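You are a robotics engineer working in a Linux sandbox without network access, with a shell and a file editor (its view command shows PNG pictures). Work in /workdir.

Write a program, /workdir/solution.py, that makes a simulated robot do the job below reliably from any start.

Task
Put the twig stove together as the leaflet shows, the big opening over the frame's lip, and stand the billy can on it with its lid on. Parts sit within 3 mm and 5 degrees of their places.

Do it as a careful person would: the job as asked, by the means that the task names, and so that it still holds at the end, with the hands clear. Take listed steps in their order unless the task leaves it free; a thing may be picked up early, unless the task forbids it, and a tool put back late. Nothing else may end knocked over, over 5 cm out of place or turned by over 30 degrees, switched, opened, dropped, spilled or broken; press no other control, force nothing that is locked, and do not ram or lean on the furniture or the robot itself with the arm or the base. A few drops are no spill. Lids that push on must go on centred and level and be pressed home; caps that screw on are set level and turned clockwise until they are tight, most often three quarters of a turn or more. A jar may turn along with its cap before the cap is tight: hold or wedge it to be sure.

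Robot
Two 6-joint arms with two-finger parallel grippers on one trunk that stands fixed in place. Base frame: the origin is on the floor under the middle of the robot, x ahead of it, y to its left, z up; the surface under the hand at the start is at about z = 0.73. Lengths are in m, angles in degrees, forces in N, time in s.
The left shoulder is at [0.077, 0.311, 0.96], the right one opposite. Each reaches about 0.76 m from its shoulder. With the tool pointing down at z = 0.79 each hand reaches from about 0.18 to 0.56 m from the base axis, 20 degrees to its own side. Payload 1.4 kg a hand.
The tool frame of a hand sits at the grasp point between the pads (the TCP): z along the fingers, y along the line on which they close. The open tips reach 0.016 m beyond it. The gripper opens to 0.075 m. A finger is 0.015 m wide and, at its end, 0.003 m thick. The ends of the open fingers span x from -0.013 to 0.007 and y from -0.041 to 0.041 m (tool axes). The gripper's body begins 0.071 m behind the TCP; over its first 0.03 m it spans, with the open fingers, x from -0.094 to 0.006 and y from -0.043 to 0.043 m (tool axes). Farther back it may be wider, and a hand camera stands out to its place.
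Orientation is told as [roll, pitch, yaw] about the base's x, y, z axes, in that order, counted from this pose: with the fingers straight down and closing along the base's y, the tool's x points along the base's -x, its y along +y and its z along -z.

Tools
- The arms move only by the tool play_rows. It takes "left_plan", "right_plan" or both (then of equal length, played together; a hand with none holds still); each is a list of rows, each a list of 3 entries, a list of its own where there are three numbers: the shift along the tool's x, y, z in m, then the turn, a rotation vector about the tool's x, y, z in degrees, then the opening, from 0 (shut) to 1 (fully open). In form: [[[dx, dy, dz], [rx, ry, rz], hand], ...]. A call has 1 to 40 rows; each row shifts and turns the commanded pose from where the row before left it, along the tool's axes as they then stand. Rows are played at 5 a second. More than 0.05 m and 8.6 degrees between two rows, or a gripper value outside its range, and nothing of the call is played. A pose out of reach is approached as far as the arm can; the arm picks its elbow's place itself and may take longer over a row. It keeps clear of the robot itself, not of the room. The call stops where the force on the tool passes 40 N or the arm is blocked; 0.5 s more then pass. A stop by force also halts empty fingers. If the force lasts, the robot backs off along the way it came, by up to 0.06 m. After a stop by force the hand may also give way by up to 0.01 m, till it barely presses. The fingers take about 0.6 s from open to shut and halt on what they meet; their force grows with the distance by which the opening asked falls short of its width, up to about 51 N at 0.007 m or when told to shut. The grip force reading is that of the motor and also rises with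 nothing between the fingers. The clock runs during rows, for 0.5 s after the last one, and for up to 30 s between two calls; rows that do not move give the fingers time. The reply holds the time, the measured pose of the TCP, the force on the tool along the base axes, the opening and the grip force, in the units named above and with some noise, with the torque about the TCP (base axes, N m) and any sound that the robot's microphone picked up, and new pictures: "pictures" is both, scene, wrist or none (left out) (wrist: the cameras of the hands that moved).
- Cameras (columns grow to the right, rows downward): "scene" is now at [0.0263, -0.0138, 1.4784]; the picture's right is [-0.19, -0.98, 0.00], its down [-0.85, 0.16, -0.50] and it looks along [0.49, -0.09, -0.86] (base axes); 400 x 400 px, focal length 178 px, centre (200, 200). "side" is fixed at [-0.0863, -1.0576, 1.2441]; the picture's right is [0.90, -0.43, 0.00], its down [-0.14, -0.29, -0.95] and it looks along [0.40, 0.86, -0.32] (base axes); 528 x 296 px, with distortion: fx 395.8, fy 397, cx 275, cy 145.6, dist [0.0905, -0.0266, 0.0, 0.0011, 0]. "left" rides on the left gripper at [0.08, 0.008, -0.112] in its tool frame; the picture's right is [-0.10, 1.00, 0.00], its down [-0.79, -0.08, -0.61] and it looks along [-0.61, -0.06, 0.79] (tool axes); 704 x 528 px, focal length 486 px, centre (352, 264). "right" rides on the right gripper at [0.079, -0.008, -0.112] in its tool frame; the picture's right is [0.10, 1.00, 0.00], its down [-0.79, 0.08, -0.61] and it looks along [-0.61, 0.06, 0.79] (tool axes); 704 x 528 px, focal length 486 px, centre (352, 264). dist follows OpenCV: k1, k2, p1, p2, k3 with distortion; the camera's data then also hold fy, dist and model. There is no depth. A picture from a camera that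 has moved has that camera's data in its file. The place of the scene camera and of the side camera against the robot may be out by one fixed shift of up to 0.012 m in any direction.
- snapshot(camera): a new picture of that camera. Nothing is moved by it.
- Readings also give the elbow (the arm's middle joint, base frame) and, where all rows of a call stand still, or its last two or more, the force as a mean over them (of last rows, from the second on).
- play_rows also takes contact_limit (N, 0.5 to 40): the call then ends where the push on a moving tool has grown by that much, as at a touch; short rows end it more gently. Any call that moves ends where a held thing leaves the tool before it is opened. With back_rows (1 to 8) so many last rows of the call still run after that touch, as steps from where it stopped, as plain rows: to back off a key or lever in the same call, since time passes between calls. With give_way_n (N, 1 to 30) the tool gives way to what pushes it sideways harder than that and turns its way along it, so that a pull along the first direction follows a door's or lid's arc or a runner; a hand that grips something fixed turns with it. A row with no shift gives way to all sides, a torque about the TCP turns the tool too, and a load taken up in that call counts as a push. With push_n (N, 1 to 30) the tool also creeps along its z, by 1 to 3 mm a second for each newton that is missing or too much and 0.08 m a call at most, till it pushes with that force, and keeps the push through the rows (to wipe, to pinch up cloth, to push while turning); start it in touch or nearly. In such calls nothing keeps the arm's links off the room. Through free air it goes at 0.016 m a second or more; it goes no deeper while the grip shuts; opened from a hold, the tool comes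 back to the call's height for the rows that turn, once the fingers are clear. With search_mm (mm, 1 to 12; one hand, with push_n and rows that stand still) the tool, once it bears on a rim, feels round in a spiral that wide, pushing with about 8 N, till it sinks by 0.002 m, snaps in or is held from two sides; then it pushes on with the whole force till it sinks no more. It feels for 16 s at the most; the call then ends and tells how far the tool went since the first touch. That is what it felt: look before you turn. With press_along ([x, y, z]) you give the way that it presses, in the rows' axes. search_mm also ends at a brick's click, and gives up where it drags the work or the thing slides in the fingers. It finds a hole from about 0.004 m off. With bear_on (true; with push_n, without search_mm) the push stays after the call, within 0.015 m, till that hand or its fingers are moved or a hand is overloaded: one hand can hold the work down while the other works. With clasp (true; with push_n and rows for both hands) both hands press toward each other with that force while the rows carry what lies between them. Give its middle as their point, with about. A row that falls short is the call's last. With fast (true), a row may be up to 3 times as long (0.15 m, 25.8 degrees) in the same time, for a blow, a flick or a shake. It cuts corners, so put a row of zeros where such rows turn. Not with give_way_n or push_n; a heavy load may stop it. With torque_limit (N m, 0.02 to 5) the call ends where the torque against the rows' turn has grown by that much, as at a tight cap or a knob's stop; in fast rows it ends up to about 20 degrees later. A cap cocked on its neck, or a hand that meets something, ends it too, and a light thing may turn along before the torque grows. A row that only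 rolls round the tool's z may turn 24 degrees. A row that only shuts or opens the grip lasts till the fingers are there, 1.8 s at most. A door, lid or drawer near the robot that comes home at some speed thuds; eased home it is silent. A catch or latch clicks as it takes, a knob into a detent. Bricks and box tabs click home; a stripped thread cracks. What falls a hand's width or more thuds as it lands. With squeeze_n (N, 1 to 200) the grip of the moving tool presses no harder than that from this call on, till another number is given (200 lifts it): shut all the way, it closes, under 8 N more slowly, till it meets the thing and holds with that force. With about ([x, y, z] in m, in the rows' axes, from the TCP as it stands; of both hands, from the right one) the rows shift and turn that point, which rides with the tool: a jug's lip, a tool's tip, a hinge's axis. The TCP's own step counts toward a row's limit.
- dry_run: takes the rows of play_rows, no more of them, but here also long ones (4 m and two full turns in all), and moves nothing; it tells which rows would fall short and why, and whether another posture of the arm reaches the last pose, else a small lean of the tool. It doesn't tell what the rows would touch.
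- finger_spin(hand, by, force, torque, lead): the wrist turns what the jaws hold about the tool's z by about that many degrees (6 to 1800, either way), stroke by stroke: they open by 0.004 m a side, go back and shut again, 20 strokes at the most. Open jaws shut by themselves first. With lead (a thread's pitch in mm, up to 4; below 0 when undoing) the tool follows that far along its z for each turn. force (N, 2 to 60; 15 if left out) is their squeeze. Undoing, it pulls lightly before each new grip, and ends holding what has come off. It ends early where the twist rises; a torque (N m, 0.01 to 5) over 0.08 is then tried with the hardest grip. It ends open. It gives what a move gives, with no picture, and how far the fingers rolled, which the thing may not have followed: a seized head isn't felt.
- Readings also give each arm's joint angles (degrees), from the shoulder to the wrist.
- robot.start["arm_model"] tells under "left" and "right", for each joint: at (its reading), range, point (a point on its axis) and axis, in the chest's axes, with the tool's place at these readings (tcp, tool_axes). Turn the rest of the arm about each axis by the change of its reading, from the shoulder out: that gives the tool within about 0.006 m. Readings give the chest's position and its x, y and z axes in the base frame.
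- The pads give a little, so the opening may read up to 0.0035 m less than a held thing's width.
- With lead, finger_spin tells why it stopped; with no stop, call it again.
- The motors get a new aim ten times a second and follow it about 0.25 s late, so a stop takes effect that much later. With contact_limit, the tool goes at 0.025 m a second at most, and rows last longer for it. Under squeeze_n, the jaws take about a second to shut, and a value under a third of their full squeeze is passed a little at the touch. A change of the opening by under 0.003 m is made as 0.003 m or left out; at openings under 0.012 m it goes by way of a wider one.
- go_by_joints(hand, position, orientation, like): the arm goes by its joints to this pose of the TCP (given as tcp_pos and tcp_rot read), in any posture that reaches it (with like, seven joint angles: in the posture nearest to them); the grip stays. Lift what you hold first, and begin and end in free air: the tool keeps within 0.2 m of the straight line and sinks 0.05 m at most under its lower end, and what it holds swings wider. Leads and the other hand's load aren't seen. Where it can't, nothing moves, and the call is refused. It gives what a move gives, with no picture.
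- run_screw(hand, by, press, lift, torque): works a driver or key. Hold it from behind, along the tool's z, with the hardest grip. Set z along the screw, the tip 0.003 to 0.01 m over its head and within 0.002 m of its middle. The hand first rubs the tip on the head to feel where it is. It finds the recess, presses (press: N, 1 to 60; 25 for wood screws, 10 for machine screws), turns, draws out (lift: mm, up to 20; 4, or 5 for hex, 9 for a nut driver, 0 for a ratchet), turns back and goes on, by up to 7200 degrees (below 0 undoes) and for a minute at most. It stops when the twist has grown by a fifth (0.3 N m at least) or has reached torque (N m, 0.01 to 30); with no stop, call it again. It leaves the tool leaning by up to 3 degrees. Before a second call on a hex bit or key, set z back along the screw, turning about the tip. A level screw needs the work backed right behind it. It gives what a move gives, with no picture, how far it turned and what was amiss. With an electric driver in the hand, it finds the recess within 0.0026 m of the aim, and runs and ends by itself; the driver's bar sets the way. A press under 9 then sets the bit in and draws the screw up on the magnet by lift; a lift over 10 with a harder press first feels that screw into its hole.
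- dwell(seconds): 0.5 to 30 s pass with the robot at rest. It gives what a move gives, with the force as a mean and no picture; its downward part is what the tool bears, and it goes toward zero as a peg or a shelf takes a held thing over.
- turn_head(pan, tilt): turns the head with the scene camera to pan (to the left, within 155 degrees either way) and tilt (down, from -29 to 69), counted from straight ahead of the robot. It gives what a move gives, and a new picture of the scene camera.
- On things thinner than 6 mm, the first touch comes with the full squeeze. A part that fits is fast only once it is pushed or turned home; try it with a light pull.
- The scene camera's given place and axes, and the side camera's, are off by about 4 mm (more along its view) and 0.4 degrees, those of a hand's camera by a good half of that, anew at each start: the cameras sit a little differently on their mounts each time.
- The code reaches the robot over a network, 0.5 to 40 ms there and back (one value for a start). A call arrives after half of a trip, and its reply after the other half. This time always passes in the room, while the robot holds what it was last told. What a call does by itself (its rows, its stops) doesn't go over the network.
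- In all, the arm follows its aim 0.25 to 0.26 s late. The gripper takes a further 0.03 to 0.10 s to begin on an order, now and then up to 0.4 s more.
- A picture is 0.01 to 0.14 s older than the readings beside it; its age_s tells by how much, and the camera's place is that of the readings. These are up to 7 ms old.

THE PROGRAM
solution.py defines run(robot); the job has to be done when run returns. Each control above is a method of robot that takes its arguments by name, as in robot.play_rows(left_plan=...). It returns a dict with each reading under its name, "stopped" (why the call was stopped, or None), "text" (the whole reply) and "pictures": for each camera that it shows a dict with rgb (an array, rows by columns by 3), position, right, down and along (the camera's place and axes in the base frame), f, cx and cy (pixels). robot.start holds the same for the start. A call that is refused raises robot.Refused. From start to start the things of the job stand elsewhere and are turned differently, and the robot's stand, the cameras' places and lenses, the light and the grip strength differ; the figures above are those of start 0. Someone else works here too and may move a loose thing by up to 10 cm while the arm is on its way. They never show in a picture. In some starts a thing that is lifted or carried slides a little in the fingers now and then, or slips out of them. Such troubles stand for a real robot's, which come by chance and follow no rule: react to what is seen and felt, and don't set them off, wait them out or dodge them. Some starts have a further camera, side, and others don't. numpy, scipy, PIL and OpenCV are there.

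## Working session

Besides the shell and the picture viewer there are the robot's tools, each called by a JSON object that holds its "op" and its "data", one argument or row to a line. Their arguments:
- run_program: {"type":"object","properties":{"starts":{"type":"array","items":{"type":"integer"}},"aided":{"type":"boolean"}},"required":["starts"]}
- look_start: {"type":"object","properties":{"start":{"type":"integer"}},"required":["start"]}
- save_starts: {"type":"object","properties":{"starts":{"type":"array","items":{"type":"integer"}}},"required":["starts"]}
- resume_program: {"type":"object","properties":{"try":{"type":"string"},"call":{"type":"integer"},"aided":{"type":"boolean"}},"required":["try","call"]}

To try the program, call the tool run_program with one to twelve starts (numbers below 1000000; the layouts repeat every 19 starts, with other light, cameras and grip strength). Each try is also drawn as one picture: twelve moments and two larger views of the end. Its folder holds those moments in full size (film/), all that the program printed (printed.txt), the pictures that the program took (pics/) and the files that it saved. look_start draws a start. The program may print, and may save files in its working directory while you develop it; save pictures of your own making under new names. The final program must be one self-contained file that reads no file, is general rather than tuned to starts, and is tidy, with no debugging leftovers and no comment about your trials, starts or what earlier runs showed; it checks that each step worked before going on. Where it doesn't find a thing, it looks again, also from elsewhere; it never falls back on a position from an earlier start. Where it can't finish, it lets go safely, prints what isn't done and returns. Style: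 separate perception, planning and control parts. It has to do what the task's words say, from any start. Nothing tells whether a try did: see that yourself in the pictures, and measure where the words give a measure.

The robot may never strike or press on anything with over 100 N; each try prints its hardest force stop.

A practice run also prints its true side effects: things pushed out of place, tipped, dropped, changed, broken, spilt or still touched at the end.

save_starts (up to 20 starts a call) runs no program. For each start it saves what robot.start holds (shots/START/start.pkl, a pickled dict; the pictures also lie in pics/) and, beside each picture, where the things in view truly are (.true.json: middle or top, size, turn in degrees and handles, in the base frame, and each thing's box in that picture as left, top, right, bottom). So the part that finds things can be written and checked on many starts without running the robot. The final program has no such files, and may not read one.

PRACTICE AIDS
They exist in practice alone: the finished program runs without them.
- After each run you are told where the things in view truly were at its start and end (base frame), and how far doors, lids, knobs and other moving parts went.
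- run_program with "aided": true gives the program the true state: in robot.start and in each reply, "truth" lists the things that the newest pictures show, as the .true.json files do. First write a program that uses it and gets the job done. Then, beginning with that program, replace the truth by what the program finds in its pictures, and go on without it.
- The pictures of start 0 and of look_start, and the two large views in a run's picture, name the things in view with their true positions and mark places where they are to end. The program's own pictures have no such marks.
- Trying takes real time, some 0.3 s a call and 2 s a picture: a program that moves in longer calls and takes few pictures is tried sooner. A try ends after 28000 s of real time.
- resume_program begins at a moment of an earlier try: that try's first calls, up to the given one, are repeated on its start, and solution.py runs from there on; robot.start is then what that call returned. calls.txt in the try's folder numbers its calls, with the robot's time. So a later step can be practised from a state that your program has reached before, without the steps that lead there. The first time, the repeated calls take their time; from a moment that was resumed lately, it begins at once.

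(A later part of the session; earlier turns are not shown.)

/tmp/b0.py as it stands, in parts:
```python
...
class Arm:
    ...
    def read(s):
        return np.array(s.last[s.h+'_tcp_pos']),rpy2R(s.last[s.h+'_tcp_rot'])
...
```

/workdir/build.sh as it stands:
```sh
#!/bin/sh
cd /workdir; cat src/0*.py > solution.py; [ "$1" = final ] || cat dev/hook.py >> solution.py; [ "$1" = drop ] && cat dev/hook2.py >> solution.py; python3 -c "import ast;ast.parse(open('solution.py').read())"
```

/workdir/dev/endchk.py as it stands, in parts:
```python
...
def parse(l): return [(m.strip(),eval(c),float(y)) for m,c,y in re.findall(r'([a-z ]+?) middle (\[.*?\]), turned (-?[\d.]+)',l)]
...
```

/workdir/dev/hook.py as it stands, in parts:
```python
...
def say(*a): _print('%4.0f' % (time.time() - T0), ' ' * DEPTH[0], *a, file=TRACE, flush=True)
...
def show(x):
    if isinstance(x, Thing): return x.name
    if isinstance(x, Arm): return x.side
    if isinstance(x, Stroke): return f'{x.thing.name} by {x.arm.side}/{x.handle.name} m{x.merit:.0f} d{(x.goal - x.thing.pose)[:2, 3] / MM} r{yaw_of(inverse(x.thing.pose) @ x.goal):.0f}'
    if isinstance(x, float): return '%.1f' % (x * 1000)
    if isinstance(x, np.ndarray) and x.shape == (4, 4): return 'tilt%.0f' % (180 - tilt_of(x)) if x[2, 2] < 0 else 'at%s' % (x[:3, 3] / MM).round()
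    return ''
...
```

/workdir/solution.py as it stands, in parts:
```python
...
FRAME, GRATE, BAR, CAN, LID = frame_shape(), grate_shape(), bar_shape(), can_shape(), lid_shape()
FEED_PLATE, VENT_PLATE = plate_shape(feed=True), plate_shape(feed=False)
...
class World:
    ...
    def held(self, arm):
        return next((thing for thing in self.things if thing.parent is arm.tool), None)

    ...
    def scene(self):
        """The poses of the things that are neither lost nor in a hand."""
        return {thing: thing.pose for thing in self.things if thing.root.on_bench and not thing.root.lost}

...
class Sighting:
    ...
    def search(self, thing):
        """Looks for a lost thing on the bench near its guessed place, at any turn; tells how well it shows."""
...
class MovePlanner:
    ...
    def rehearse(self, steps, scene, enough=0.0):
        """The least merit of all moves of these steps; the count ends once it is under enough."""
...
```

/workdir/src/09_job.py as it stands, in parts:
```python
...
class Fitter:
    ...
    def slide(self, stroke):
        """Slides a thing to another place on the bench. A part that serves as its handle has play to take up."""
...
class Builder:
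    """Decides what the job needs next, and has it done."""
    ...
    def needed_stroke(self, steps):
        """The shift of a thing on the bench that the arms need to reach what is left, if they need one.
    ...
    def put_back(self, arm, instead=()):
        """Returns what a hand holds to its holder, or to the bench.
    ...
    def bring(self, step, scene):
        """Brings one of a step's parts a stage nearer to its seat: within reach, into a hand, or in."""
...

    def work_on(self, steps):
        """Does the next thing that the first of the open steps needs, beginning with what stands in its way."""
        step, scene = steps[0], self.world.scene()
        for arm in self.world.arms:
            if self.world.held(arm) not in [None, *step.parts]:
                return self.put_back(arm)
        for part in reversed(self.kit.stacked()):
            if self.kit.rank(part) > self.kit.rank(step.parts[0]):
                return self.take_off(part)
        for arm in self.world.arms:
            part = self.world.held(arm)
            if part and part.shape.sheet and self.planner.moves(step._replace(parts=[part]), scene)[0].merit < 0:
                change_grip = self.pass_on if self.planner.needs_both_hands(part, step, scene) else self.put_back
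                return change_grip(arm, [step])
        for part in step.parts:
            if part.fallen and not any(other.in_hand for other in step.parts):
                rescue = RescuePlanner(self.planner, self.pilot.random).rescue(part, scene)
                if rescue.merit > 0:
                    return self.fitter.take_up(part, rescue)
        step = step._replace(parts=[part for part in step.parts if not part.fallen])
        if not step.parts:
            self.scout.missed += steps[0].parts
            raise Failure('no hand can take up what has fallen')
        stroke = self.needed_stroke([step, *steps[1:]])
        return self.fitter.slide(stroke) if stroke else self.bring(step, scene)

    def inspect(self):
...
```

```bash
cd /workdir; cp -r src src_v11; cp solution.py dev/solution_v11.py; python - <<'E'
def sub(f,a,b):
    s=open(f).read();assert s.count(a)==1,(f,a,s.count(a));open(f,'w').write(s.replace(a,b))
sub('src/09_job.py','''        stroke = self.needed_stroke([step, *steps[1:]])
        return self.fitter.slide(stroke) if stroke else self.bring(step, scene)
''','''        stroke = self.needed_stroke([step, *steps[1:]])
        return self.shift_on_bench(stroke, step) if stroke else self.bring(step, scene)
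''')
sub('src/09_job.py','''    def work_on(self, steps):
''','''    def shift_on_bench(self, stroke, step):
        """Makes a stroke once both hands are empty: a hand that made way would take its load to the bench's edge."""
        for arm in self.world.arms:
            if self.world.held(arm):
                return self.put_back(arm, [step])
        return self.fitter.slide(stroke)

    def work_on(self, steps):
''')
E
cat > dev/hook5.py <<'E'

# ---- test: a stroke is asked for once while the grate, and once while a plate, is in a hand ----
import os, re
START = int(re.search(r'start(\d+)', os.getcwd()).group(1)); ASKED = []
_ns = Builder.needed_stroke
def ns(self, steps):
    part = next((p for p in steps[0].parts if p.in_hand), None)
    if START in (206, 225) and part and part.shape in (GRATE, VENT_PLATE) and part.shape not in ASKED:
        ASKED.append(part.shape); say('FORCED STROKE'); return True
    r = _ns(self, steps); say('needed_stroke', show(r), 'now %.1f' % self.planner.rehearse(steps, self.world.scene()) if part is None and len(steps) > 5 else ''); return r
Builder.needed_stroke = ns
E
./build.sh; cat dev/hook5.py >> solution.py; python -c "import ast;ast.parse(open('solution.py').read())"; awk 'length>120' src/*.py | wc -l
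```

```text
0
```

{"op": "run_program", "data": {
  "starts": [206,225,244,263],
  "aided": true
}}

```text
start 206: the program ran to its end; ended at 1705 s after 846 calls; force stops 0; side effects: none; picture: runs/044_start206/film.png
truly, at the start (base frame, m): stove frame middle [0.648, 0.091, 0.78], turned -84.0 degrees; fire grate middle [0.478, -0.073, 0.749], turned -50.0 degrees; feed plate middle [0.446, 0.271, 0.786], turned -83.0 degrees; vent plate middle [0.495, 0.277, 0.786], turned -83.0 degrees; vent plate middle [0.545, 0.283, 0.786], turned -83.0 degrees; vent plate middle [0.594, 0.289, 0.786], turned -83.0 degrees; pot bar middle [0.414, 0.115, 0.747], turned -102.0 degrees; pot bar middle [0.455, 0.106, 0.747], turned -102.0 degrees; billy can middle [0.671, -0.091, 0.764], turned -136.0 degrees; billy lid middle [0.509, -0.219, 0.745], turned 87.0 degrees; bar rest middle [0.434, 0.11, 0.738], turned -102.0 degrees; plate holder middle [0.522, 0.281, 0.741], turned -83.0 degrees; flower head middle [0.47, 0.51, 0.738], turned -86.0 degrees; flower head middle [0.533, 0.51, 0.738], turned 93.0 degrees; drier end middle [0.642, 0.492, 0.828], turned -90.0 degrees; tasting dish middle [0.592, -0.617, 0.741], turned -93.0 degrees
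truly, at the end (base frame, m): stove frame middle [0.55, -0.008, 0.78], turned 97.0 degrees; fire grate middle [0.531, -0.012, 0.761], turned -83.0 degrees; feed plate middle [0.583, -0.004, 0.792], turned -83.0 degrees; vent plate middle [0.526, 0.042, 0.792], turned 7.0 degrees; vent plate middle [0.539, -0.062, 0.792], turned 7.0 degrees; vent plate middle [0.481, -0.017, 0.792], turned -83.0 degrees; pot bar middle [0.509, -0.013, 0.843], turned -83.0 degrees; pot bar middle [0.556, -0.008, 0.843], turned -83.0 degrees; billy can middle [0.529, 0.01, 0.892], turned 98.0 degrees; billy lid middle [0.532, -0.009, 0.934], turned 128.0 degrees; flower head middle [0.407, 0.51, 0.738], turned -95.0 degrees; plate holder middle [0.521, 0.281, 0.741], turned -83.0 degrees; drier end middle [0.642, 0.492, 0.828], turned -90.0 degrees; drier end middle [0.642, 0.548, 0.828], turned 90.0 degrees; bar rest middle [0.433, 0.111, 0.738], turned -102.0 degrees; cell tray middle [0.455, 0.716, 0.739], turned -92.0 degrees
Setback: the vent plate does not go in.
Setback: the left arm does not reach that far.
Setback: the fingers did not get round the vent plate.
Setback: the left arm was stopped (stopped in row 7 (left hand): the held thing left the tool; the commanded pose is now the measured one).
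The stove is built.

start 225: the program ran to its end; ended at 2133 s after 957 calls; force stops 0; side effects: none; picture: runs/044_start225/film.png
truly, at the start (base frame, m): stove frame middle [0.648, 0.09, 0.78], turned -84.0 degrees; fire grate middle [0.478, -0.074, 0.749], turned -50.0 degrees; feed plate middle [0.446, 0.271, 0.786], turned -83.0 degrees; vent plate middle [0.495, 0.277, 0.786], turned -83.0 degrees; vent plate middle [0.545, 0.283, 0.786], turned -83.0 degrees; vent plate middle [0.595, 0.289, 0.786], turned -83.0 degrees; pot bar middle [0.414, 0.115, 0.747], turned -102.0 degrees; pot bar middle [0.455, 0.106, 0.747], turned -102.0 degrees; billy can middle [0.671, -0.091, 0.764], turned -136.0 degrees; billy lid middle [0.509, -0.219, 0.745], turned 87.0 degrees; flower head middle [0.407, 0.51, 0.738], turned -95.0 degrees; flower head middle [0.407, 0.575, 0.738], turned -86.0 degrees; bar rest middle [0.434, 0.11, 0.738], turned -102.0 degrees; flower head middle [0.47, 0.51, 0.738], turned -86.0 degrees; flower head middle [0.47, 0.575, 0.738], turned 93.0 degrees; flower head middle [0.533, 0.51, 0.738], turned 93.0 degrees
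truly, at the end (base frame, m): stove frame middle [0.524, -0.01, 0.78], turned 101.0 degrees; fire grate middle [0.507, -0.014, 0.761], turned -79.0 degrees; feed plate middle [0.558, -0.003, 0.792], turned -79.0 degrees; vent plate middle [0.516, -0.064, 0.792], turned 11.0 degrees; vent plate middle [0.496, 0.038, 0.792], turned 11.0 degrees; vent plate middle [0.456, -0.024, 0.792], turned -79.0 degrees; pot bar middle [0.482, -0.018, 0.843], turned -79.0 degrees; pot bar middle [0.53, -0.009, 0.843], turned -79.0 degrees; billy can middle [0.502, 0.006, 0.892], turned 102.0 degrees; billy lid middle [0.507, -0.014, 0.934], turned 131.0 degrees; flower head middle [0.407, 0.51, 0.738], turned -95.0 degrees; flower head middle [0.407, 0.575, 0.738], turned -86.0 degrees; flower head middle [0.47, 0.51, 0.738], turned -86.0 degrees; flower head middle [0.47, 0.575, 0.738], turned 93.0 degrees; flower head middle [0.533, 0.51, 0.738], turned 93.0 degrees; plate holder middle [0.516, 0.265, 0.741], turned -73.0 degrees
The stove is built.

start 244: the program ran to its end; ended at 1115 s after 512 calls; force stops 0; side effects: none; picture: runs/044_start244/film.png
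truly, at the start (base frame, m): stove frame middle [0.648, 0.09, 0.78], turned -84.0 degrees; fire grate middle [0.478, -0.074, 0.749], turned -50.0 degrees; feed plate middle [0.446, 0.271, 0.786], turned -83.0 degrees; vent plate middle [0.495, 0.277, 0.786], turned -83.0 degrees; vent plate middle [0.545, 0.283, 0.786], turned -83.0 degrees; vent plate middle [0.595, 0.289, 0.786], turned -83.0 degrees; pot bar middle [0.414, 0.115, 0.747], turned -102.0 degrees; pot bar middle [0.455, 0.106, 0.747], turned -102.0 degrees; billy can middle [0.671, -0.091, 0.764], turned -136.0 degrees; billy lid middle [0.509, -0.219, 0.745], turned 87.0 degrees; plate holder middle [0.522, 0.28, 0.741], turned -83.0 degrees; bar rest middle [0.434, 0.11, 0.738], turned -102.0 degrees; flower head middle [0.407, 0.51, 0.738], turned -95.0 degrees; flower head middle [0.47, 0.51, 0.738], turned -86.0 degrees; flower head middle [0.533, 0.51, 0.738], turned 93.0 degrees; flower head middle [0.407, 0.575, 0.738], turned -86.0 degrees
truly, at the end (base frame, m): stove frame middle [0.554, 0.079, 0.78], turned 121.0 degrees; fire grate middle [0.538, 0.07, 0.761], turned -59.0 degrees; feed plate middle [0.584, 0.096, 0.792], turned -59.0 degrees; vent plate middle [0.566, 0.025, 0.792], turned 31.0 degrees; vent plate middle [0.495, 0.043, 0.792], turned 121.0 degrees; vent plate middle [0.512, 0.114, 0.792], turned 31.0 degrees; pot bar middle [0.518, 0.057, 0.843], turned -59.0 degrees; pot bar middle [0.56, 0.081, 0.843], turned -59.0 degrees; billy can middle [0.528, 0.089, 0.892], turned 122.0 degrees; billy lid middle [0.539, 0.071, 0.934], turned 90.0 degrees; flower head middle [0.407, 0.51, 0.738], turned -95.0 degrees; flower head middle [0.407, 0.575, 0.738], turned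 -86.0 degrees; flower head middle [0.47, 0.51, 0.738], turned -86.0 degrees; flower head middle [0.47, 0.575, 0.738], turned 93.0 degrees; plate holder middle [0.505, 0.272, 0.741], turned -84.0 degrees; flower head middle [0.533, 0.51, 0.738], turned 93.0 degrees
The stove is built.

start 263: the program ran to its end; ended at 1273 s after 577 calls; force stops 0; side effects: none; picture: runs/044_start263/film.png
truly, at the start (base frame, m): stove frame middle [0.648, 0.09, 0.78], turned -84.0 degrees; fire grate middle [0.478, -0.074, 0.749], turned -50.0 degrees; feed plate middle [0.446, 0.271, 0.786], turned -83.0 degrees; vent plate middle [0.495, 0.277, 0.786], turned -83.0 degrees; vent plate middle [0.545, 0.283, 0.786], turned -83.0 degrees; vent plate middle [0.595, 0.289, 0.786], turned -83.0 degrees; pot bar middle [0.414, 0.115, 0.747], turned -102.0 degrees; pot bar middle [0.455, 0.106, 0.747], turned -102.0 degrees; billy can middle [0.671, -0.091, 0.764], turned -136.0 degrees; billy lid middle [0.509, -0.219, 0.745], turned 87.0 degrees; flower head middle [0.407, 0.51, 0.738], turned -95.0 degrees; flower head middle [0.407, 0.575, 0.738], turned -86.0 degrees; flower head middle [0.47, 0.51, 0.738], turned -86.0 degrees; flower head middle [0.47, 0.575, 0.738], turned 93.0 degrees; flower head middle [0.533, 0.51, 0.738], turned 93.0 degrees; flower head middle [0.533, 0.575, 0.738], turned -95.0 degrees
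truly, at the end (base frame, m): stove frame middle [0.545, -0.009, 0.78], turned 98.0 degrees; fire grate middle [0.528, -0.011, 0.761], turned 98.0 degrees; feed plate middle [0.579, -0.004, 0.792], turned -82.0 degrees; vent plate middle [0.52, 0.04, 0.792], turned 8.0 degrees; vent plate middle [0.476, -0.018, 0.792], turned -82.0 degrees; vent plate middle [0.534, -0.062, 0.792], turned 8.0 degrees; pot bar middle [0.504, -0.014, 0.843], turned -82.0 degrees; pot bar middle [0.55, -0.008, 0.843], turned -82.0 degrees; billy can middle [0.524, 0.011, 0.892], turned 98.0 degrees; billy lid middle [0.526, -0.01, 0.934], turned 68.0 degrees; flower head middle [0.407, 0.51, 0.738], turned -95.0 degrees; flower head middle [0.407, 0.575, 0.738], turned -86.0 degrees; flower head middle [0.47, 0.51, 0.738], turned -86.0 degrees; flower head middle [0.533, 0.51, 0.738], turned 93.0 degrees; plate holder middle [0.528, 0.251, 0.741], turned -84.0 degrees; drier end middle [0.642, 0.492, 0.828], turned -90.0 degrees
Setback: the left arm was stopped (stopped in row 7 (left hand): the held thing left the tool; the commanded pose is now the measured one).
Setback: the right arm was stopped (stopped in row 14 (right hand): the held thing left the tool; the commanded pose is now the measured one).
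The stove is built.
```

```bash
cd /workdir; ./build.sh final; md5sum solution.py; for s in 206 225 244 263; do echo "== $s"; grep -E "FORCED|put_back|Setback| slide |^ *[0-9]+ +!! [^r]|Not done|built" runs/044_start$s/trace.txt | sed 's/  */ /g' | cut -c1-110; done
```

```text
3826e231312452ea31c90796f1eb68b4  solution.py
== 206
 89 slide frame by left/frame m10 d[-42. 0.] r-48
 130 slide frame by left/frame m11 d[-70. -42.] r-120
 178 slide grate by right/grate m14 d[0. 0.] r-60
 244 FORCED STROKE
 244 put_back left 
 376 slide frame by left/frame m16 d[-28. -70.] r-12
 435 FORCED STROKE
 435 put_back left 
Setback: the vent plate does not go in.
Setback: the left arm does not reach that far.
 760 put_back left 
Setback: the fingers did not get round the vent plate.
 985 !! stopped in row 7 (left hand): the held thing left the tool; the commanded pose is now the measured one
Setback: the left arm was stopped (stopped in row 7 (left hand): the held thing left the tool; the commanded p
1279 slide billy can by right/billy can m5 d[-80. -80.] r-60
1489 put_back left
The stove is built.
== 225
 77 slide plate holder by left/feed plate m13 d[ -9.2 -15.2] r9
 118 slide frame by left/frame m8 d[-70. -14.] r-72
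 161 slide frame by left/frame m15 d[-56. -42.] r-72
 200 slide frame by left/frame m16 d[ 0. -14.] r0
 239 slide frame by left/frame m16 d[-14. 0.] r12
 290 FORCED STROKE
 290 put_back right 
 391 slide frame by left/frame m16 d[-28. -70.] r-48
 442 FORCED STROKE
 442 put_back left 
1053 slide billy can by right/billy can m10 d[-40. -40.] r-30
1081 slide billy can by right/billy can m12 d[-40. -40.] r-30
1439 put_back right
1507 put_back left
1893 put_back left
The stove is built.
== 244
 81 slide plate holder by left/feed plate m13 d[-12.1 -7.4] r-1
 125 slide frame by left/frame m8 d[-98. -28.] r-84
 173 slide bar rest by left/pot bar m13 d[-18.2 -11.4] r8
 205 slide frame by left/frame m15 d[-28. 0.] r-72
 242 slide grate by right/grate m15 d[0. 0.] r-30
 851 slide billy can by right/billy can m9 d[-120. 0.] r-60
The stove is built.
== 263
 93 slide frame by left/frame m12 d[-28. -14.] r-48
 135 slide frame by left/frame m10 d[-84. -28.] r-120
 180 slide grate by right/grate m15 d[ 0. -40.] r60
 243 !! stopped in row 7 (left hand): the held thing left the tool; the commanded pose is now the measured one
Setback: the left arm was stopped (stopped in row 7 (left hand): the held thing left the tool; the commanded p
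 362 slide frame by left/frame m16 d[-28. -70.] r-12
 915 slide billy can by right/billy can m11 d[-40. -40.] r-0
 949 slide billy can by right/billy can m10 d[-40. -40.] r-60
1020 !! stopped in row 14 (right hand): the held thing left the tool; the commanded pose is now the measured o
Setback: the right arm was stopped (stopped in row 14 (right hand): the held thing left the tool; the commande
The stove is built.
```

```bash
cd /workdir; ./build.sh final; md5sum solution.py; grep -cE "pickle|truth|TRACE|StopIteration|START" solution.py; awk 'length>120' solution.py | wc -l; tail -4 solution.py; cp solution.py dev/solution_v12.py
```

```text
3826e231312452ea31c90796f1eb68b4  solution.py
0
0
def run(robot):
    builder = Builder(robot)
    builder.build()
    builder.leave()
```

{"op": "run_program", "data": {
  "starts": [275,276,277,278,279,280,281,282,283,284,285,286]
}}

```text
start 275: the program ran to its end; ended at 1002 s after 479 calls; force stops 0; side effects: none; picture: runs/045_start275/film.png
truly, at the start (base frame, m): stove frame middle [0.499, -0.004, 0.78], turned -87.0 degrees; fire grate middle [0.356, -0.158, 0.749], turned 22.0 degrees; feed plate middle [0.408, 0.182, 0.786], turned -81.0 degrees; vent plate middle [0.458, 0.19, 0.786], turned -81.0 degrees; vent plate middle [0.507, 0.198, 0.786], turned -81.0 degrees; vent plate middle [0.556, 0.205, 0.786], turned -81.0 degrees; pot bar middle [0.305, 0.164, 0.747], turned -96.0 degrees; pot bar middle [0.346, 0.159, 0.747], turned -96.0 degrees; billy can middle [0.524, -0.159, 0.764], turned 18.0 degrees; billy lid middle [0.392, -0.325, 0.745], turned 114.0 degrees; flower head middle [0.307, 0.46, 0.738], turned -95.0 degrees; flower head middle [0.307, 0.525, 0.738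], turned -86.0 degrees; flower head middle [0.37, 0.46, 0.738], turned -86.0 degrees; flower head middle [0.37, 0.525, 0.738], turned 93.0 degrees; flower head middle [0.433, 0.46, 0.738], turned 93.0 degrees; flower head middle [0.433, 0.525, 0.738], turned -95.0 degrees
truly, at the end (base frame, m): stove frame middle [0.499, -0.004, 0.78], turned -87.0 degrees; fire grate middle [0.517, -0.002, 0.761], turned 93.0 degrees; feed plate middle [0.466, -0.006, 0.792], turned -87.0 degrees; vent plate middle [0.52, -0.054, 0.792], turned 3.0 degrees; vent plate middle [0.515, 0.049, 0.792], turned 3.0 degrees; vent plate middle [0.569, 0.0, 0.792], turned -87.0 degrees; pot bar middle [0.494, -0.003, 0.843], turned 93.0 degrees; pot bar middle [0.541, -0.003, 0.843], turned -87.0 degrees; billy can middle [0.517, -0.022, 0.892], turned -88.0 degrees; billy lid middle [0.517, -0.001, 0.934], turned -153.0 degrees; flower head middle [0.307, 0.46, 0.738], turned -95.0 degrees; flower head middle [0.307, 0.525, 0.738], turned -86.0 degrees; flower head middle [0.37, 0.46, 0.738], turned -86.0 degrees; flower head middle [0.37, 0.525, 0.738], turned 93.0 degrees; flower head middle [0.433, 0.46, 0.738], turned 93.0 degrees; flower head middle [0.433, 0.525, 0.738], turned -95.0 degrees
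Setback: the left arm was stopped (stopped in row 6 (left hand): the held thing left the tool; the commanded pose is now the measured one).
The stove is built.

start 276: the program ran to its end; ended at 907 s after 479 calls; force stops 0; side effects: none; picture: runs/045_start276/film.png
truly, at the start (base frame, m): stove frame middle [0.582, -0.027, 0.78], turned 27.0 degrees; fire grate middle [0.369, -0.161, 0.749], turned -81.0 degrees; feed plate middle [0.379, 0.176, 0.786], turned -82.0 degrees; vent plate middle [0.429, 0.183, 0.786], turned -82.0 degrees; vent plate middle [0.478, 0.19, 0.786], turned -82.0 degrees; vent plate middle [0.528, 0.196, 0.786], turned -82.0 degrees; pot bar middle [0.386, -0.017, 0.747], turned -91.0 degrees; pot bar middle [0.428, -0.018, 0.747], turned -91.0 degrees; billy can middle [0.505, -0.258, 0.764], turned -92.0 degrees; billy lid middle [0.375, -0.319, 0.745], turned 33.0 degrees; flower head middle [0.357, 0.475, 0.738], turned -86.0 degrees; flower head middle [0.357, 0.41, 0.738], turned -95.0 degrees; flower head middle [0.42, 0.475, 0.738], turned 93.0 degrees; flower head middle [0.42, 0.41, 0.738], turned -86.0 degrees; cell tray middle [0.405, 0.615, 0.739], turned -92.0 degrees; flower head middle [0.483, 0.475, 0.738], turned -95.0 degrees
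truly, at the end (base frame, m): stove frame middle [0.539, 0.047, 0.78], turned 98.0 degrees; fire grate middle [0.523, 0.045, 0.761], turned -82.0 degrees; feed plate middle [0.573, 0.051, 0.792], turned -82.0 degrees; vent plate middle [0.529, -0.007, 0.792], turned 8.0 degrees; vent plate middle [0.514, 0.096, 0.792], turned 8.0 degrees; vent plate middle [0.47, 0.038, 0.792], turned -82.0 degrees; pot bar middle [0.545, 0.047, 0.843], turned -82.0 degrees; pot bar middle [0.497, 0.042, 0.843], turned -82.0 degrees; billy can middle [0.519, 0.065, 0.892], turned 98.0 degrees; billy lid middle [0.522, 0.045, 0.934], turned 51.0 degrees; flower head middle [0.357, 0.41, 0.738], turned -95.0 degrees; flower head middle [0.357, 0.475, 0.738], turned -86.0 degrees; flower head middle [0.42, 0.41, 0.738], turned -86.0 degrees; flower head middle [0.42, 0.475, 0.738], turned 93.0 degrees; flower head middle [0.483, 0.41, 0.738], turned 93.0 degrees; flower head middle [0.483, 0.475, 0.738], turned -95.0 degrees
The stove is built.

start 277: the program ran to its end; ended at 991 s after 503 calls; force stops 0; side effects: none; picture: runs/045_start277/film.png
truly, at the start (base frame, m): stove frame middle [0.496, -0.041, 0.78], turned -81.0 degrees; fire grate middle [0.408, -0.24, 0.749], turned 116.0 degrees; feed plate middle [0.4, 0.176, 0.786], turned -105.0 degrees; vent plate middle [0.449, 0.164, 0.786], turned -105.0 degrees; vent plate middle [0.497, 0.151, 0.786], turned -105.0 degrees; vent plate middle [0.545, 0.138, 0.786], turned -105.0 degrees; pot bar middle [0.289, -0.013, 0.747], turned -78.0 degrees; pot bar middle [0.33, -0.004, 0.747], turned -78.0 degrees; billy can middle [0.545, -0.239, 0.764], turned -84.0 degrees; billy lid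 middle [0.377, -0.385, 0.745], turned 169.0 degrees; flower head middle [0.307, 0.425, 0.738], turned -86.0 degrees; flower head middle [0.37, 0.425, 0.738], turned 93.0 degrees; flower head middle [0.307, 0.36, 0.738], turned -95.0 degrees; cell tray middle [0.355, 0.565, 0.739], turned -92.0 degrees; bar rest middle [0.309, -0.009, 0.738], turned -78.0 degrees; flower head middle [0.37, 0.36, 0.738], turned -86.0 degrees
truly, at the end (base frame, m): stove frame middle [0.473, -0.021, 0.78], turned -117.0 degrees; fire grate middle [0.489, -0.028, 0.761], turned 64.0 degrees; feed plate middle [0.443, -0.007, 0.792], turned -117.0 degrees; vent plate middle [0.465, -0.076, 0.792], turned 153.0 degrees; vent plate middle [0.536, -0.053, 0.792], turned -117.0 degrees; vent plate middle [0.512, 0.017, 0.792], turned -27.0 degrees; pot bar middle [0.51, -0.041, 0.843], turned -117.0 degrees; pot bar middle [0.467, -0.019, 0.843], turned -117.0 degrees; billy can middle [0.48, -0.047, 0.892], turned -118.0 degrees; billy lid middle [0.49, -0.029, 0.934], turned -70.0 degrees; flower head middle [0.307, 0.425, 0.738], turned -86.0 degrees; flower head middle [0.307, 0.36, 0.738], turned -95.0 degrees; flower head middle [0.37, 0.425, 0.738], turned 93.0 degrees; flower head middle [0.37, 0.36, 0.738], turned -86.0 degrees; flower head middle [0.433, 0.425, 0.738], turned -95.0 degrees; cell tray middle [0.355, 0.565, 0.739], turned -92.0 degrees
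Setback: the fingers did not get round the vent plate.
Setback: the fingers did not get round the vent plate.
Setback: the pot bar is not where it was.
The stove is built.

start 278: the program ran to its end; ended at 872 s after 487 calls; force stops 0; side effects: none; picture: runs/045_start278/film.png
truly, at the start (base frame, m): stove frame middle [0.544, -0.051, 0.78], turned -72.0 degrees; fire grate middle [0.354, -0.134, 0.749], turned 152.0 degrees; feed plate middle [0.44, 0.14, 0.786], turned -64.0 degrees; vent plate middle [0.485, 0.162, 0.786], turned -64.0 degrees; vent plate middle [0.531, 0.184, 0.786], turned -64.0 degrees; vent plate middle [0.576, 0.205, 0.786], turned -64.0 degrees; pot bar middle [0.298, 0.09, 0.747], turned -103.0 degrees; pot bar middle [0.338, 0.081, 0.747], turned -103.0 degrees; billy can middle [0.523, -0.274, 0.764], turned -79.0 degrees; billy lid middle [0.37, -0.295, 0.745], turned 128.0 degrees; flower head middle [0.307, 0.475, 0.738], turned -86.0 degrees; flower head middle [0.307, 0.41, 0.738], turned -95.0 degrees; flower head middle [0.37, 0.475, 0.738], turned 93.0 degrees; flower head middle [0.37, 0.41, 0.738], turned -86.0 degrees; flower head middle [0.433, 0.475, 0.738], turned -95.0 degrees; cell tray middle [0.355, 0.615, 0.739], turned -92.0 degrees
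truly, at the end (base frame, m): stove frame middle [0.433, -0.008, 0.78], turned -84.0 degrees; fire grate middle [0.451, -0.006, 0.761], turned 96.0 degrees; feed plate middle [0.399, -0.011, 0.792], turned -84.0 degrees; vent plate middle [0.503, -0.002, 0.792], turned -84.0 degrees; vent plate middle [0.456, -0.058, 0.792], turned 6.0 degrees; vent plate middle [0.445, 0.045, 0.792], turned 6.0 degrees; pot bar middle [0.427, -0.008, 0.843], turned -84.0 degrees; pot bar middle [0.475, -0.005, 0.843], turned -84.0 degrees; billy can middle [0.453, -0.026, 0.892], turned -84.0 degrees; billy lid middle [0.45, -0.005, 0.934], turned -176.0 degrees; flower head middle [0.307, 0.41, 0.738], turned -95.0 degrees; flower head middle [0.307, 0.475, 0.738], turned -86.0 degrees; flower head middle [0.37, 0.41, 0.738], turned -86.0 degrees; flower head middle [0.37, 0.475, 0.738], turned 93.0 degrees; flower head middle [0.433, 0.41, 0.738], turned 93.0 degrees; flower head middle [0.433, 0.475, 0.738], turned -95.0 degrees
The stove is built.

start 279: the program ran to its end; ended at 819 s after 407 calls; force stops 0; side effects: none; picture: runs/045_start279/film.png
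truly, at the start (base frame, m): stove frame middle [0.519, -0.082, 0.78], turned -97.0 degrees; fire grate middle [0.395, -0.232, 0.749], turned 79.0 degrees; feed plate middle [0.399, 0.199, 0.786], turned -125.0 degrees; vent plate middle [0.44, 0.171, 0.786], turned -125.0 degrees; vent plate middle [0.481, 0.142, 0.786], turned -125.0 degrees; vent plate middle [0.522, 0.114, 0.786], turned -125.0 degrees; pot bar middle [0.353, -0.058, 0.747], turned -84.0 degrees; pot bar middle [0.395, -0.053, 0.747], turned -84.0 degrees; billy can middle [0.571, -0.268, 0.764], turned -1.0 degrees; billy lid middle [0.408, -0.371, 0.745], turned -146.0 degrees; flower head middle [0.357, 0.425, 0.738], turned -86.0 degrees; flower head middle [0.357, 0.36, 0.738], turned -95.0 degrees; flower head middle [0.42, 0.425, 0.738], turned 93.0 degrees; bar rest middle [0.374, -0.056, 0.738], turned -84.0 degrees; flower head middle [0.42, 0.36, 0.738], turned -86.0 degrees; cell tray middle [0.405, 0.565, 0.739], turned -92.0 degrees
truly, at the end (base frame, m): stove frame middle [0.495, -0.102, 0.78], turned -36.0 degrees; fire grate middle [0.505, -0.087, 0.761], turned 144.0 degrees; feed plate middle [0.475, -0.129, 0.792], turned 144.0 degrees; vent plate middle [0.548, -0.118, 0.792], turned -126.0 degrees; vent plate middle [0.536, -0.046, 0.792], turned 144.0 degrees; vent plate middle [0.463, -0.057, 0.792], turned -126.0 degrees; pot bar middle [0.492, -0.107, 0.843], turned 144.0 degrees; pot bar middle [0.521, -0.068, 0.843], turned -36.0 degrees; billy can middle [0.523, -0.098, 0.892], turned -35.0 degrees; billy lid middle [0.505, -0.086, 0.934], turned -120.0 degrees; flower head middle [0.357, 0.425, 0.738], turned -86.0 degrees; flower head middle [0.357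, 0.36, 0.738], turned -95.0 degrees; flower head middle [0.42, 0.36, 0.738], turned -86.0 degrees; cell tray middle [0.405, 0.565, 0.739], turned -92.0 degrees; drier end middle [0.592, 0.398, 0.828], turned 90.0 degrees; drier end middle [0.592, 0.342, 0.828], turned -90.0 degrees
The stove is built.

start 280: the program ran to its end; ended at 1144 s after 596 calls; force stops 0; side effects: none; picture: runs/045_start280/film.png
truly, at the start (base frame, m): stove frame middle [0.499, -0.038, 0.78], turned -87.0 degrees; fire grate middle [0.324, -0.148, 0.749], turned 137.0 degrees; feed plate middle [0.465, 0.185, 0.786], turned -67.0 degrees; vent plate middle [0.512, 0.204, 0.786], turned -67.0 degrees; vent plate middle [0.558, 0.223, 0.786], turned -67.0 degrees; vent plate middle [0.604, 0.242, 0.786], turned -67.0 degrees; pot bar middle [0.315, 0.027, 0.747], turned -86.0 degrees; pot bar middle [0.357, 0.03, 0.747], turned -86.0 degrees; billy can middle [0.519, -0.189, 0.764], turned -154.0 degrees; billy lid middle [0.342, -0.303, 0.745], turned -123.0 degrees; bar rest middle [0.336, 0.028, 0.738], turned -86.0 degrees; flower head middle [0.307, 0.41, 0.738], turned -95.0 degrees; flower head middle [0.37, 0.41, 0.738], turned -86.0 degrees; plate holder middle [0.537, 0.214, 0.741], turned -67.0 degrees; drier end middle [0.542, 0.392, 0.828], turned -90.0 degrees; flower head middle [0.433, 0.41, 0.738], turned 93.0 degrees
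truly, at the end (base frame, m): stove frame middle [0.471, 0.013, 0.78], turned -75.0 degrees; fire grate middle [0.489, 0.018, 0.761], turned 105.0 degrees; feed plate middle [0.438, 0.005, 0.792], turned -76.0 degrees; vent plate middle [0.539, 0.03, 0.792], turned -76.0 degrees; vent plate middle [0.476, 0.068, 0.792], turned 15.0 degrees; vent plate middle [0.502, -0.033, 0.792], turned 15.0 degrees; pot bar middle [0.513, 0.025, 0.843], turned -75.0 degrees; pot bar middle [0.466, 0.011, 0.843], turned -75.0 degrees; billy can middle [0.493, -0.002, 0.892], turned -76.0 degrees; billy lid middle [0.488, 0.017, 0.934], turned 21.0 degrees; flower head middle [0.307, 0.41, 0.738], turned -95.0 degrees; flower head middle [0.307, 0.475, 0.738], turned -86.0 degrees; flower head middle [0.37, 0.41, 0.738], turned -86.0 degrees; flower head middle [0.37, 0.475, 0.738], turned 93.0 degrees; flower head middle [0.433, 0.41, 0.738], turned 93.0 degrees; flower head middle [0.433, 0.475, 0.738], turned -95.0 degrees
Setback: the left arm does not reach that far.
Setback: the left arm does not reach that far.
Setback: the right arm was stopped (stopped in row 9 (right hand): the held thing left the tool; the commanded pose is now the measured one).
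The stove is built.

start 281: the program ran to its end; ended at 1123 s after 539 calls; force stops 0; side effects: none; picture: runs/045_start281/film.png
truly, at the start (base frame, m): stove frame middle [0.64, -0.028, 0.78], turned -71.0 degrees; fire grate middle [0.543, -0.188, 0.749], turned -83.0 degrees; feed plate middle [0.409, 0.166, 0.786], turned -73.0 degrees; vent plate middle [0.456, 0.181, 0.786], turned -73.0 degrees; vent plate middle [0.504, 0.195, 0.786], turned -73.0 degrees; vent plate middle [0.552, 0.21, 0.786], turned -73.0 degrees; pot bar middle [0.456, 0.008, 0.747], turned -98.0 degrees; pot bar middle [0.497, 0.003, 0.747], turned -98.0 degrees; billy can middle [0.662, -0.198, 0.764], turned -89.0 degrees; billy lid middle [0.397, -0.282, 0.745], turned 20.0 degrees; flower head middle [0.407, 0.475, 0.738], turned -86.0 degrees; flower head middle [0.407, 0.41, 0.738], turned -95.0 degrees; bar rest middle [0.476, 0.005, 0.738], turned -98.0 degrees; flower head middle [0.47, 0.475, 0.738], turned 93.0 degrees; flower head middle [0.47, 0.41, 0.738], turned -86.0 degrees; cell tray middle [0.455, 0.615, 0.739], turned -92.0 degrees
truly, at the end (base frame, m): stove frame middle [0.483, -0.111, 0.78], turned -72.0 degrees; fire grate middle [0.5, -0.107, 0.761], turned -72.0 degrees; feed plate middle [0.451, -0.121, 0.792], turned -72.0 degrees; vent plate middle [0.516, -0.155, 0.792], turned -162.0 degrees; vent plate middle [0.55, -0.089, 0.792], turned -72.0 degrees; vent plate middle [0.484, -0.056, 0.792], turned 18.0 degrees; pot bar middle [0.477, -0.112, 0.843], turned -72.0 degrees; pot bar middle [0.523, -0.099, 0.843], turned -72.0 degrees; billy can middle [0.506, -0.125, 0.892], turned -74.0 degrees; billy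 lid middle [0.5, -0.105, 0.934], turned 47.0 degrees; flower head middle [0.407, 0.41, 0.738], turned -95.0 degrees; flower head middle [0.407, 0.475, 0.738], turned -86.0 degrees; flower head middle [0.47, 0.41, 0.738], turned -86.0 degrees; flower head middle [0.47, 0.475, 0.738], turned 93.0 degrees; flower head middle [0.533, 0.41, 0.738], turned 93.0 degrees; flower head middle [0.533, 0.475, 0.738], turned -95.0 degrees
Setback: the frame is not where it was.
The stove is built.

start 282: the program ran to its end; ended at 1193 s after 561 calls; force stops 0; side effects: none; picture: runs/045_start282/film.png
truly, at the start (base frame, m): stove frame middle [0.648, 0.09, 0.78], turned -84.0 degrees; fire grate middle [0.478, -0.074, 0.749], turned -50.0 degrees; feed plate middle [0.446, 0.271, 0.786], turned -83.0 degrees; vent plate middle [0.495, 0.277, 0.786], turned -83.0 degrees; vent plate middle [0.545, 0.283, 0.786], turned -83.0 degrees; vent plate middle [0.595, 0.289, 0.786], turned -83.0 degrees; pot bar middle [0.414, 0.115, 0.747], turned -102.0 degrees; pot bar middle [0.455, 0.106, 0.747], turned -102.0 degrees; billy can middle [0.671, -0.091, 0.764], turned -136.0 degrees; billy lid middle [0.509, -0.219, 0.745], turned 87.0 degrees; flower head middle [0.407, 0.51, 0.738], turned -95.0 degrees; flower head middle [0.407, 0.575, 0.738], turned -86.0 degrees; flower head middle [0.47, 0.51, 0.738], turned -86.0 degrees; flower head middle [0.47, 0.575, 0.738], turned 93.0 degrees; flower head middle [0.533, 0.51, 0.738], turned 93.0 degrees; tasting dish middle [0.592, -0.617, 0.741], turned -93.0 degrees
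truly, at the end (base frame, m): stove frame middle [0.547, 0.042, 0.78], turned 99.0 degrees; fire grate middle [0.53, 0.04, 0.761], turned 99.0 degrees; feed plate middle [0.581, 0.047, 0.792], turned -81.0 degrees; vent plate middle [0.537, -0.012, 0.792], turned 9.0 degrees; vent plate middle [0.521, 0.091, 0.792], turned 9.0 degrees; vent plate middle [0.478, 0.031, 0.792], turned -81.0 degrees; pot bar middle [0.506, 0.037, 0.843], turned -81.0 degrees; pot bar middle [0.553, 0.043, 0.843], turned -81.0 degrees; billy can middle [0.526, 0.06, 0.892], turned 99.0 degrees; billy lid middle [0.528, 0.04, 0.934], turned 149.0 degrees; flower head middle [0.407, 0.51, 0.738], turned -95.0 degrees; flower head middle [0.407, 0.575, 0.738], turned -86.0 degrees; flower head middle [0.47, 0.51, 0.738], turned -86.0 degrees; plate holder middle [0.521, 0.271, 0.741], turned -75.0 degrees; drier end middle [0.642, 0.492, 0.828], turned -90.0 degrees; bar rest middle [0.414, 0.105, 0.738], turned -94.0 degrees
Setback: the right arm does not reach that far.
The stove is built.

start 283: the program ran to its end; ended at 1032 s after 532 calls; force stops 0; side effects: none; picture: runs/045_start283/film.png
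truly, at the start (base frame, m): stove frame middle [0.514, -0.027, 0.78], turned 178.0 degrees; fire grate middle [0.347, -0.188, 0.749], turned 27.0 degrees; feed plate middle [0.374, 0.141, 0.786], turned -79.0 degrees; vent plate middle [0.423, 0.151, 0.786], turned -79.0 degrees; vent plate middle [0.472, 0.161, 0.786], turned -79.0 degrees; vent plate middle [0.521, 0.171, 0.786], turned -79.0 degrees; pot bar middle [0.309, -0.035, 0.747], turned -61.0 degrees; pot bar middle [0.346, -0.015, 0.747], turned -61.0 degrees; billy can middle [0.511, -0.207, 0.764], turned 79.0 degrees; billy lid middle [0.327, -0.355, 0.745], turned -79.0 degrees; flower head middle [0.307, 0.425, 0.738], turned -86.0 degrees; flower head middle [0.307, 0.36, 0.738], turned -95.0 degrees; flower head middle [0.37, 0.425, 0.738], turned 93.0 degrees; cell tray middle [0.355, 0.565, 0.739], turned -92.0 degrees; flower head middle [0.37, 0.36, 0.738], turned -86.0 degrees; bar rest middle [0.327, -0.025, 0.738], turned -61.0 degrees
truly, at the end (base frame, m): stove frame middle [0.475, -0.005, 0.78], turned 177.0 degrees; fire grate middle [0.473, -0.023, 0.761], turned 177.0 degrees; feed plate middle [0.477, 0.029, 0.792], turned -3.0 degrees; vent plate middle [0.526, -0.025, 0.792], turned -93.0 degrees; vent plate middle [0.471, -0.074, 0.792], turned -3.0 degrees; vent plate middle [0.422, -0.02, 0.792], turned -93.0 degrees; pot bar middle [0.474, -0.047, 0.843], turned 177.0 degrees; pot bar middle [0.476, 0.002, 0.843], turned -3.0 degrees; billy can middle [0.453, -0.021, 0.892], turned 177.0 degrees; billy lid middle [0.473, -0.021, 0.934], turned -18.0 degrees; flower head middle [0.307, 0.425, 0.738], turned -86.0 degrees; flower head middle [0.307, 0.36, 0.738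], turned -95.0 degrees; flower head middle [0.37, 0.425, 0.738], turned 93.0 degrees; flower head middle [0.37, 0.36, 0.738], turned -86.0 degrees; flower head middle [0.433, 0.425, 0.738], turned -95.0 degrees; cell tray middle [0.355, 0.565, 0.739], turned -92.0 degrees
Setback: the right arm was stopped (stopped in row 10 (right hand): the held thing left the tool; the commanded pose is now the measured one).
Setback: the right arm was stopped (stopped in row 8 (right hand): the held thing left the tool; the commanded pose is now the measured one).
Setback: the right arm was stopped (stopped in row 6 (right hand): the held thing left the tool; the commanded pose is now the measured one).
The stove is built.

start 284: the program ran to its end; ended at 1242 s after 503 calls; force stops 0; side effects: none; picture: runs/045_start284/film.png
truly, at the start (base frame, m): stove frame middle [0.579, 0.037, 0.78], turned 63.0 degrees; fire grate middle [0.393, -0.081, 0.749], turned -100.0 degrees; feed plate middle [0.455, 0.227, 0.786], turned -67.0 degrees; vent plate middle [0.501, 0.247, 0.786], turned -67.0 degrees; vent plate middle [0.547, 0.267, 0.786], turned -67.0 degrees; vent plate middle [0.593, 0.287, 0.786], turned -67.0 degrees; pot bar middle [0.359, 0.076, 0.747], turned -86.0 degrees; pot bar middle [0.401, 0.078, 0.747], turned -86.0 degrees; billy can middle [0.538, -0.236, 0.764], turned 87.0 degrees; billy lid middle [0.395, -0.232, 0.745], turned -56.0 degrees; flower head middle [0.357, 0.46, 0.738], turned -95.0 degrees; flower head middle [0.357, 0.525, 0.738], turned -86.0 degrees; flower head middle [0.42, 0.46, 0.738], turned -86.0 degrees; flower head middle [0.42, 0.525, 0.738], turned 93.0 degrees; bar rest middle [0.38, 0.077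, 0.738], turned -86.0 degrees; flower head middle [0.483, 0.46, 0.738], turned 93.0 degrees
truly, at the end (base frame, m): stove frame middle [0.522, 0.061, 0.78], turned 99.0 degrees; fire grate middle [0.505, 0.059, 0.761], turned -81.0 degrees; feed plate middle [0.458, 0.194, 0.786], turned -55.0 degrees; vent plate middle [0.495, 0.233, 0.753], turned -55.0 degrees; vent plate middle [0.495, 0.11, 0.792], turned 9.0 degrees; vent plate middle [0.452, 0.051, 0.792], turned -81.0 degrees; pot bar middle [0.359, 0.076, 0.747], turned -86.0 degrees; pot bar middle [0.401, 0.078, 0.747], turned -86.0 degrees; billy can middle [0.538, -0.236, 0.764], turned 87.0 degrees; billy lid middle [0.395, -0.232, 0.745], turned -56.0 degrees; flower head middle [0.357, 0.46, 0.738], turned -95.0 degrees; flower head middle [0.357, 0.525, 0.738], turned -86.0 degrees; flower head middle [0.42, 0.46, 0.738], turned -86.0 degrees; flower head middle [0.42, 0.525, 0.738], turned 93.0 degrees; drier end middle [0.592, 0.442, 0.828], turned -90.0 degrees; drier end middle [0.592, 0.498, 0.828], turned 90.0 degrees
et round the vent plate.
Setback: the vent plate is not where it was.
Setback: the left arm was stopped (stopped in row 6 (left hand): the held thing left the tool; the commanded pose is now the measured one).
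Setback: no hand can take up what has fallen.
Setback: no hand can take up what has fallen.
Setback: no hand can take up what has fallen.
Setback: no hand can take up what has fallen.
Setback: no hand can take up what has fallen.
Setback: no hand can take up what has fallen.
Setback: no hand can take up what has fallen.
Setback: no hand can take up what has fallen.
Setback: no hand can take up what has fallen.
Setback: no hand can take up what has fallen.
Setback: no hand can take up what has fallen.
Setback: no hand can take up what has fallen.
Setback: no hand can take up what has fallen.
Setback: no hand can take up what has fallen.
Setback: no hand can take up what has fallen.
Setback: no hand can take up what has fallen.
Setback: no hand can take up what has fallen.
Setback: no hand can take up what has fallen.
Setback: no hand can take up what has fallen.
Setback: no hand can take up what has fallen.
Setback: no hand can take up what has fallen.
Setback: no hand can take up what has fallen.
Setback: no hand can take up what has fallen.
Setback: no hand can take up what has fallen.
Setback: no hand can take up what has fallen.
Setback: no hand can take up what has fallen.
Setback: no hand can take up what has fallen.
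Setback: no hand can take up what has fallen.
Setback: no hand can take up what has fallen.
Setback: no hand can take up what has fallen.
Setback: no hand can take up what has fallen.
Setback: no hand can take up what has fallen.
Setback: no hand can take up what has fallen.
Setback: no hand can take up what has fallen.
Setback: no hand can take up what has fallen.
Setback: no hand can take up what has fallen.
Setback: no hand can take up what has fallen.
Setback: no hand can take up what has fallen.
Setback: no hand can take up what has fallen.
Setback: no hand can take up what has fallen.
Setback: no hand can take up what has fallen.
Setback: no hand can take up what has fallen.
Setback: no hand can take up what has fallen.
Setback: no hand can take up what has fallen.
Setback: no hand can take up what has fallen.
Setback: no hand can take up what has fallen.
Setback: no hand can take up what has fallen.
Setback: no hand can take up what has fallen.
Not done; not in place: vent plate, feed plate, pot bar, pot bar, billy can, lid.

start 285: the program ran to its end; ended at 858 s after 448 calls; force stops 0; side effects: none; picture: runs/045_start285/film.png
truly, at the start (base frame, m): stove frame middle [0.543, -0.038, 0.78], turned -68.0 degrees; fire grate middle [0.346, -0.157, 0.749], turned -138.0 degrees; feed plate middle [0.433, 0.131, 0.786], turned -72.0 degrees; vent plate middle [0.48, 0.147, 0.786], turned -72.0 degrees; vent plate middle [0.528, 0.162, 0.786], turned -72.0 degrees; vent plate middle [0.575, 0.178, 0.786], turned -72.0 degrees; pot bar middle [0.3, 0.054, 0.747], turned -101.0 degrees; pot bar middle [0.341, 0.046, 0.747], turned -101.0 degrees; billy can middle [0.528, -0.247, 0.764], turned -173.0 degrees; billy lid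 middle [0.383, -0.311, 0.745], turned -171.0 degrees; bar rest middle [0.32, 0.05, 0.738], turned -101.0 degrees; plate holder middle [0.506, 0.155, 0.741], turned -72.0 degrees; flower head middle [0.307, 0.41, 0.738], turned -95.0 degrees; flower head middle [0.37, 0.41, 0.738], turned -86.0 degrees; drier end middle [0.542, 0.392, 0.828], turned -90.0 degrees; flower head middle [0.433, 0.41, 0.738], turned 93.0 degrees
truly, at the end (base frame, m): stove frame middle [0.445, -0.009, 0.78], turned -81.0 degrees; fire grate middle [0.463, -0.005, 0.761], turned -81.0 degrees; feed plate middle [0.412, -0.014, 0.792], turned -81.0 degrees; vent plate middle [0.472, -0.057, 0.792], turned 9.0 degrees; vent plate middle [0.455, 0.046, 0.792], turned 9.0 degrees; vent plate middle [0.514, 0.003, 0.792], turned -81.0 degrees; pot bar middle [0.487, -0.001, 0.843], turned -80.0 degrees; pot bar middle [0.44, -0.009, 0.843], turned -80.0 degrees; billy can middle [0.466, -0.026, 0.892], turned -81.0 degrees; billy lid middle [0.464, -0.007, 0.934], turned -132.0 degrees; flower head middle [0.307, 0.41, 0.738], turned -95.0 degrees; flower head middle [0.307, 0.475, 0.738], turned -86.0 degrees; drier end middle [0.542, 0.392, 0.828], turned -90.0 degrees; drier end middle [0.542, 0.448, 0.828], turned 90.0 degrees; cell tray middle [0.355, 0.615, 0.739], turned -92.0 degrees; end holder middle [0.542, 0.42, 0.743], turned -90.0 degrees
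The stove is built.

start 286: the program ran to its end; ended at 850 s after 437 calls; force stops 0; side effects: none; picture: runs/045_start286/film.png
truly, at the start (base frame, m): stove frame middle [0.602, -0.042, 0.78], turned -71.0 degrees; fire grate middle [0.372, -0.22, 0.749], turned -97.0 degrees; feed plate middle [0.381, 0.174, 0.786], turned -106.0 degrees; vent plate middle [0.429, 0.161, 0.786], turned -106.0 degrees; vent plate middle [0.477, 0.147, 0.786], turned -106.0 degrees; vent plate middle [0.525, 0.134, 0.786], turned -106.0 degrees; pot bar middle [0.365, -0.094, 0.747], turned -58.0 degrees; pot bar middle [0.4, -0.072, 0.747], turned -58.0 degrees; billy can middle [0.541, -0.258, 0.764], turned 110.0 degrees; billy lid middle [0.365, -0.361, 0.745], turned -128.0 degrees; flower head middle [0.357, 0.425, 0.738], turned -86.0 degrees; flower head middle [0.357, 0.36, 0.738], turned -95.0 degrees; flower head middle [0.42, 0.425, 0.738], turned 93.0 degrees; flower head middle [0.42, 0.36, 0.738], turned -86.0 degrees; cell tray middle [0.405, 0.565, 0.739], turned -92.0 degrees; bar rest middle [0.383, -0.083, 0.738], turned -58.0 degrees
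truly, at the end (base frame, m): stove frame middle [0.516, -0.051, 0.78], turned -25.0 degrees; fire grate middle [0.523, -0.035, 0.761], turned -25.0 degrees; feed plate middle [0.502, -0.082, 0.792], turned 155.0 degrees; vent plate middle [0.57, -0.056, 0.792], turned -115.0 degrees; vent plate middle [0.476, -0.012, 0.792], turned -115.0 degrees; vent plate middle [0.545, 0.012, 0.792], turned -25.0 degrees; pot bar middle [0.534, -0.013, 0.843], turned -25.0 degrees; pot bar middle [0.513, -0.056, 0.843], turned -25.0 degrees; billy can middle [0.54, -0.043, 0.892], turned -26.0 degrees; billy lid middle [0.521, -0.035, 0.934], turned -153.0 degrees; flower head middle [0.357, 0.425, 0.738], turned -86.0 degrees; flower head middle [0.357, 0.36, 0.738], turned -95.0 degrees; flower head middle [0.42, 0.425, 0.738], turned 93.0 degrees; flower head middle [0.42, 0.36, 0.738], turned -86.0 degrees; flower head middle [0.483, 0.425, 0.738], turned -95.0 degrees; cell tray middle [0.405, 0.565, 0.739], turned -92.0 degrees
The stove is built.
```

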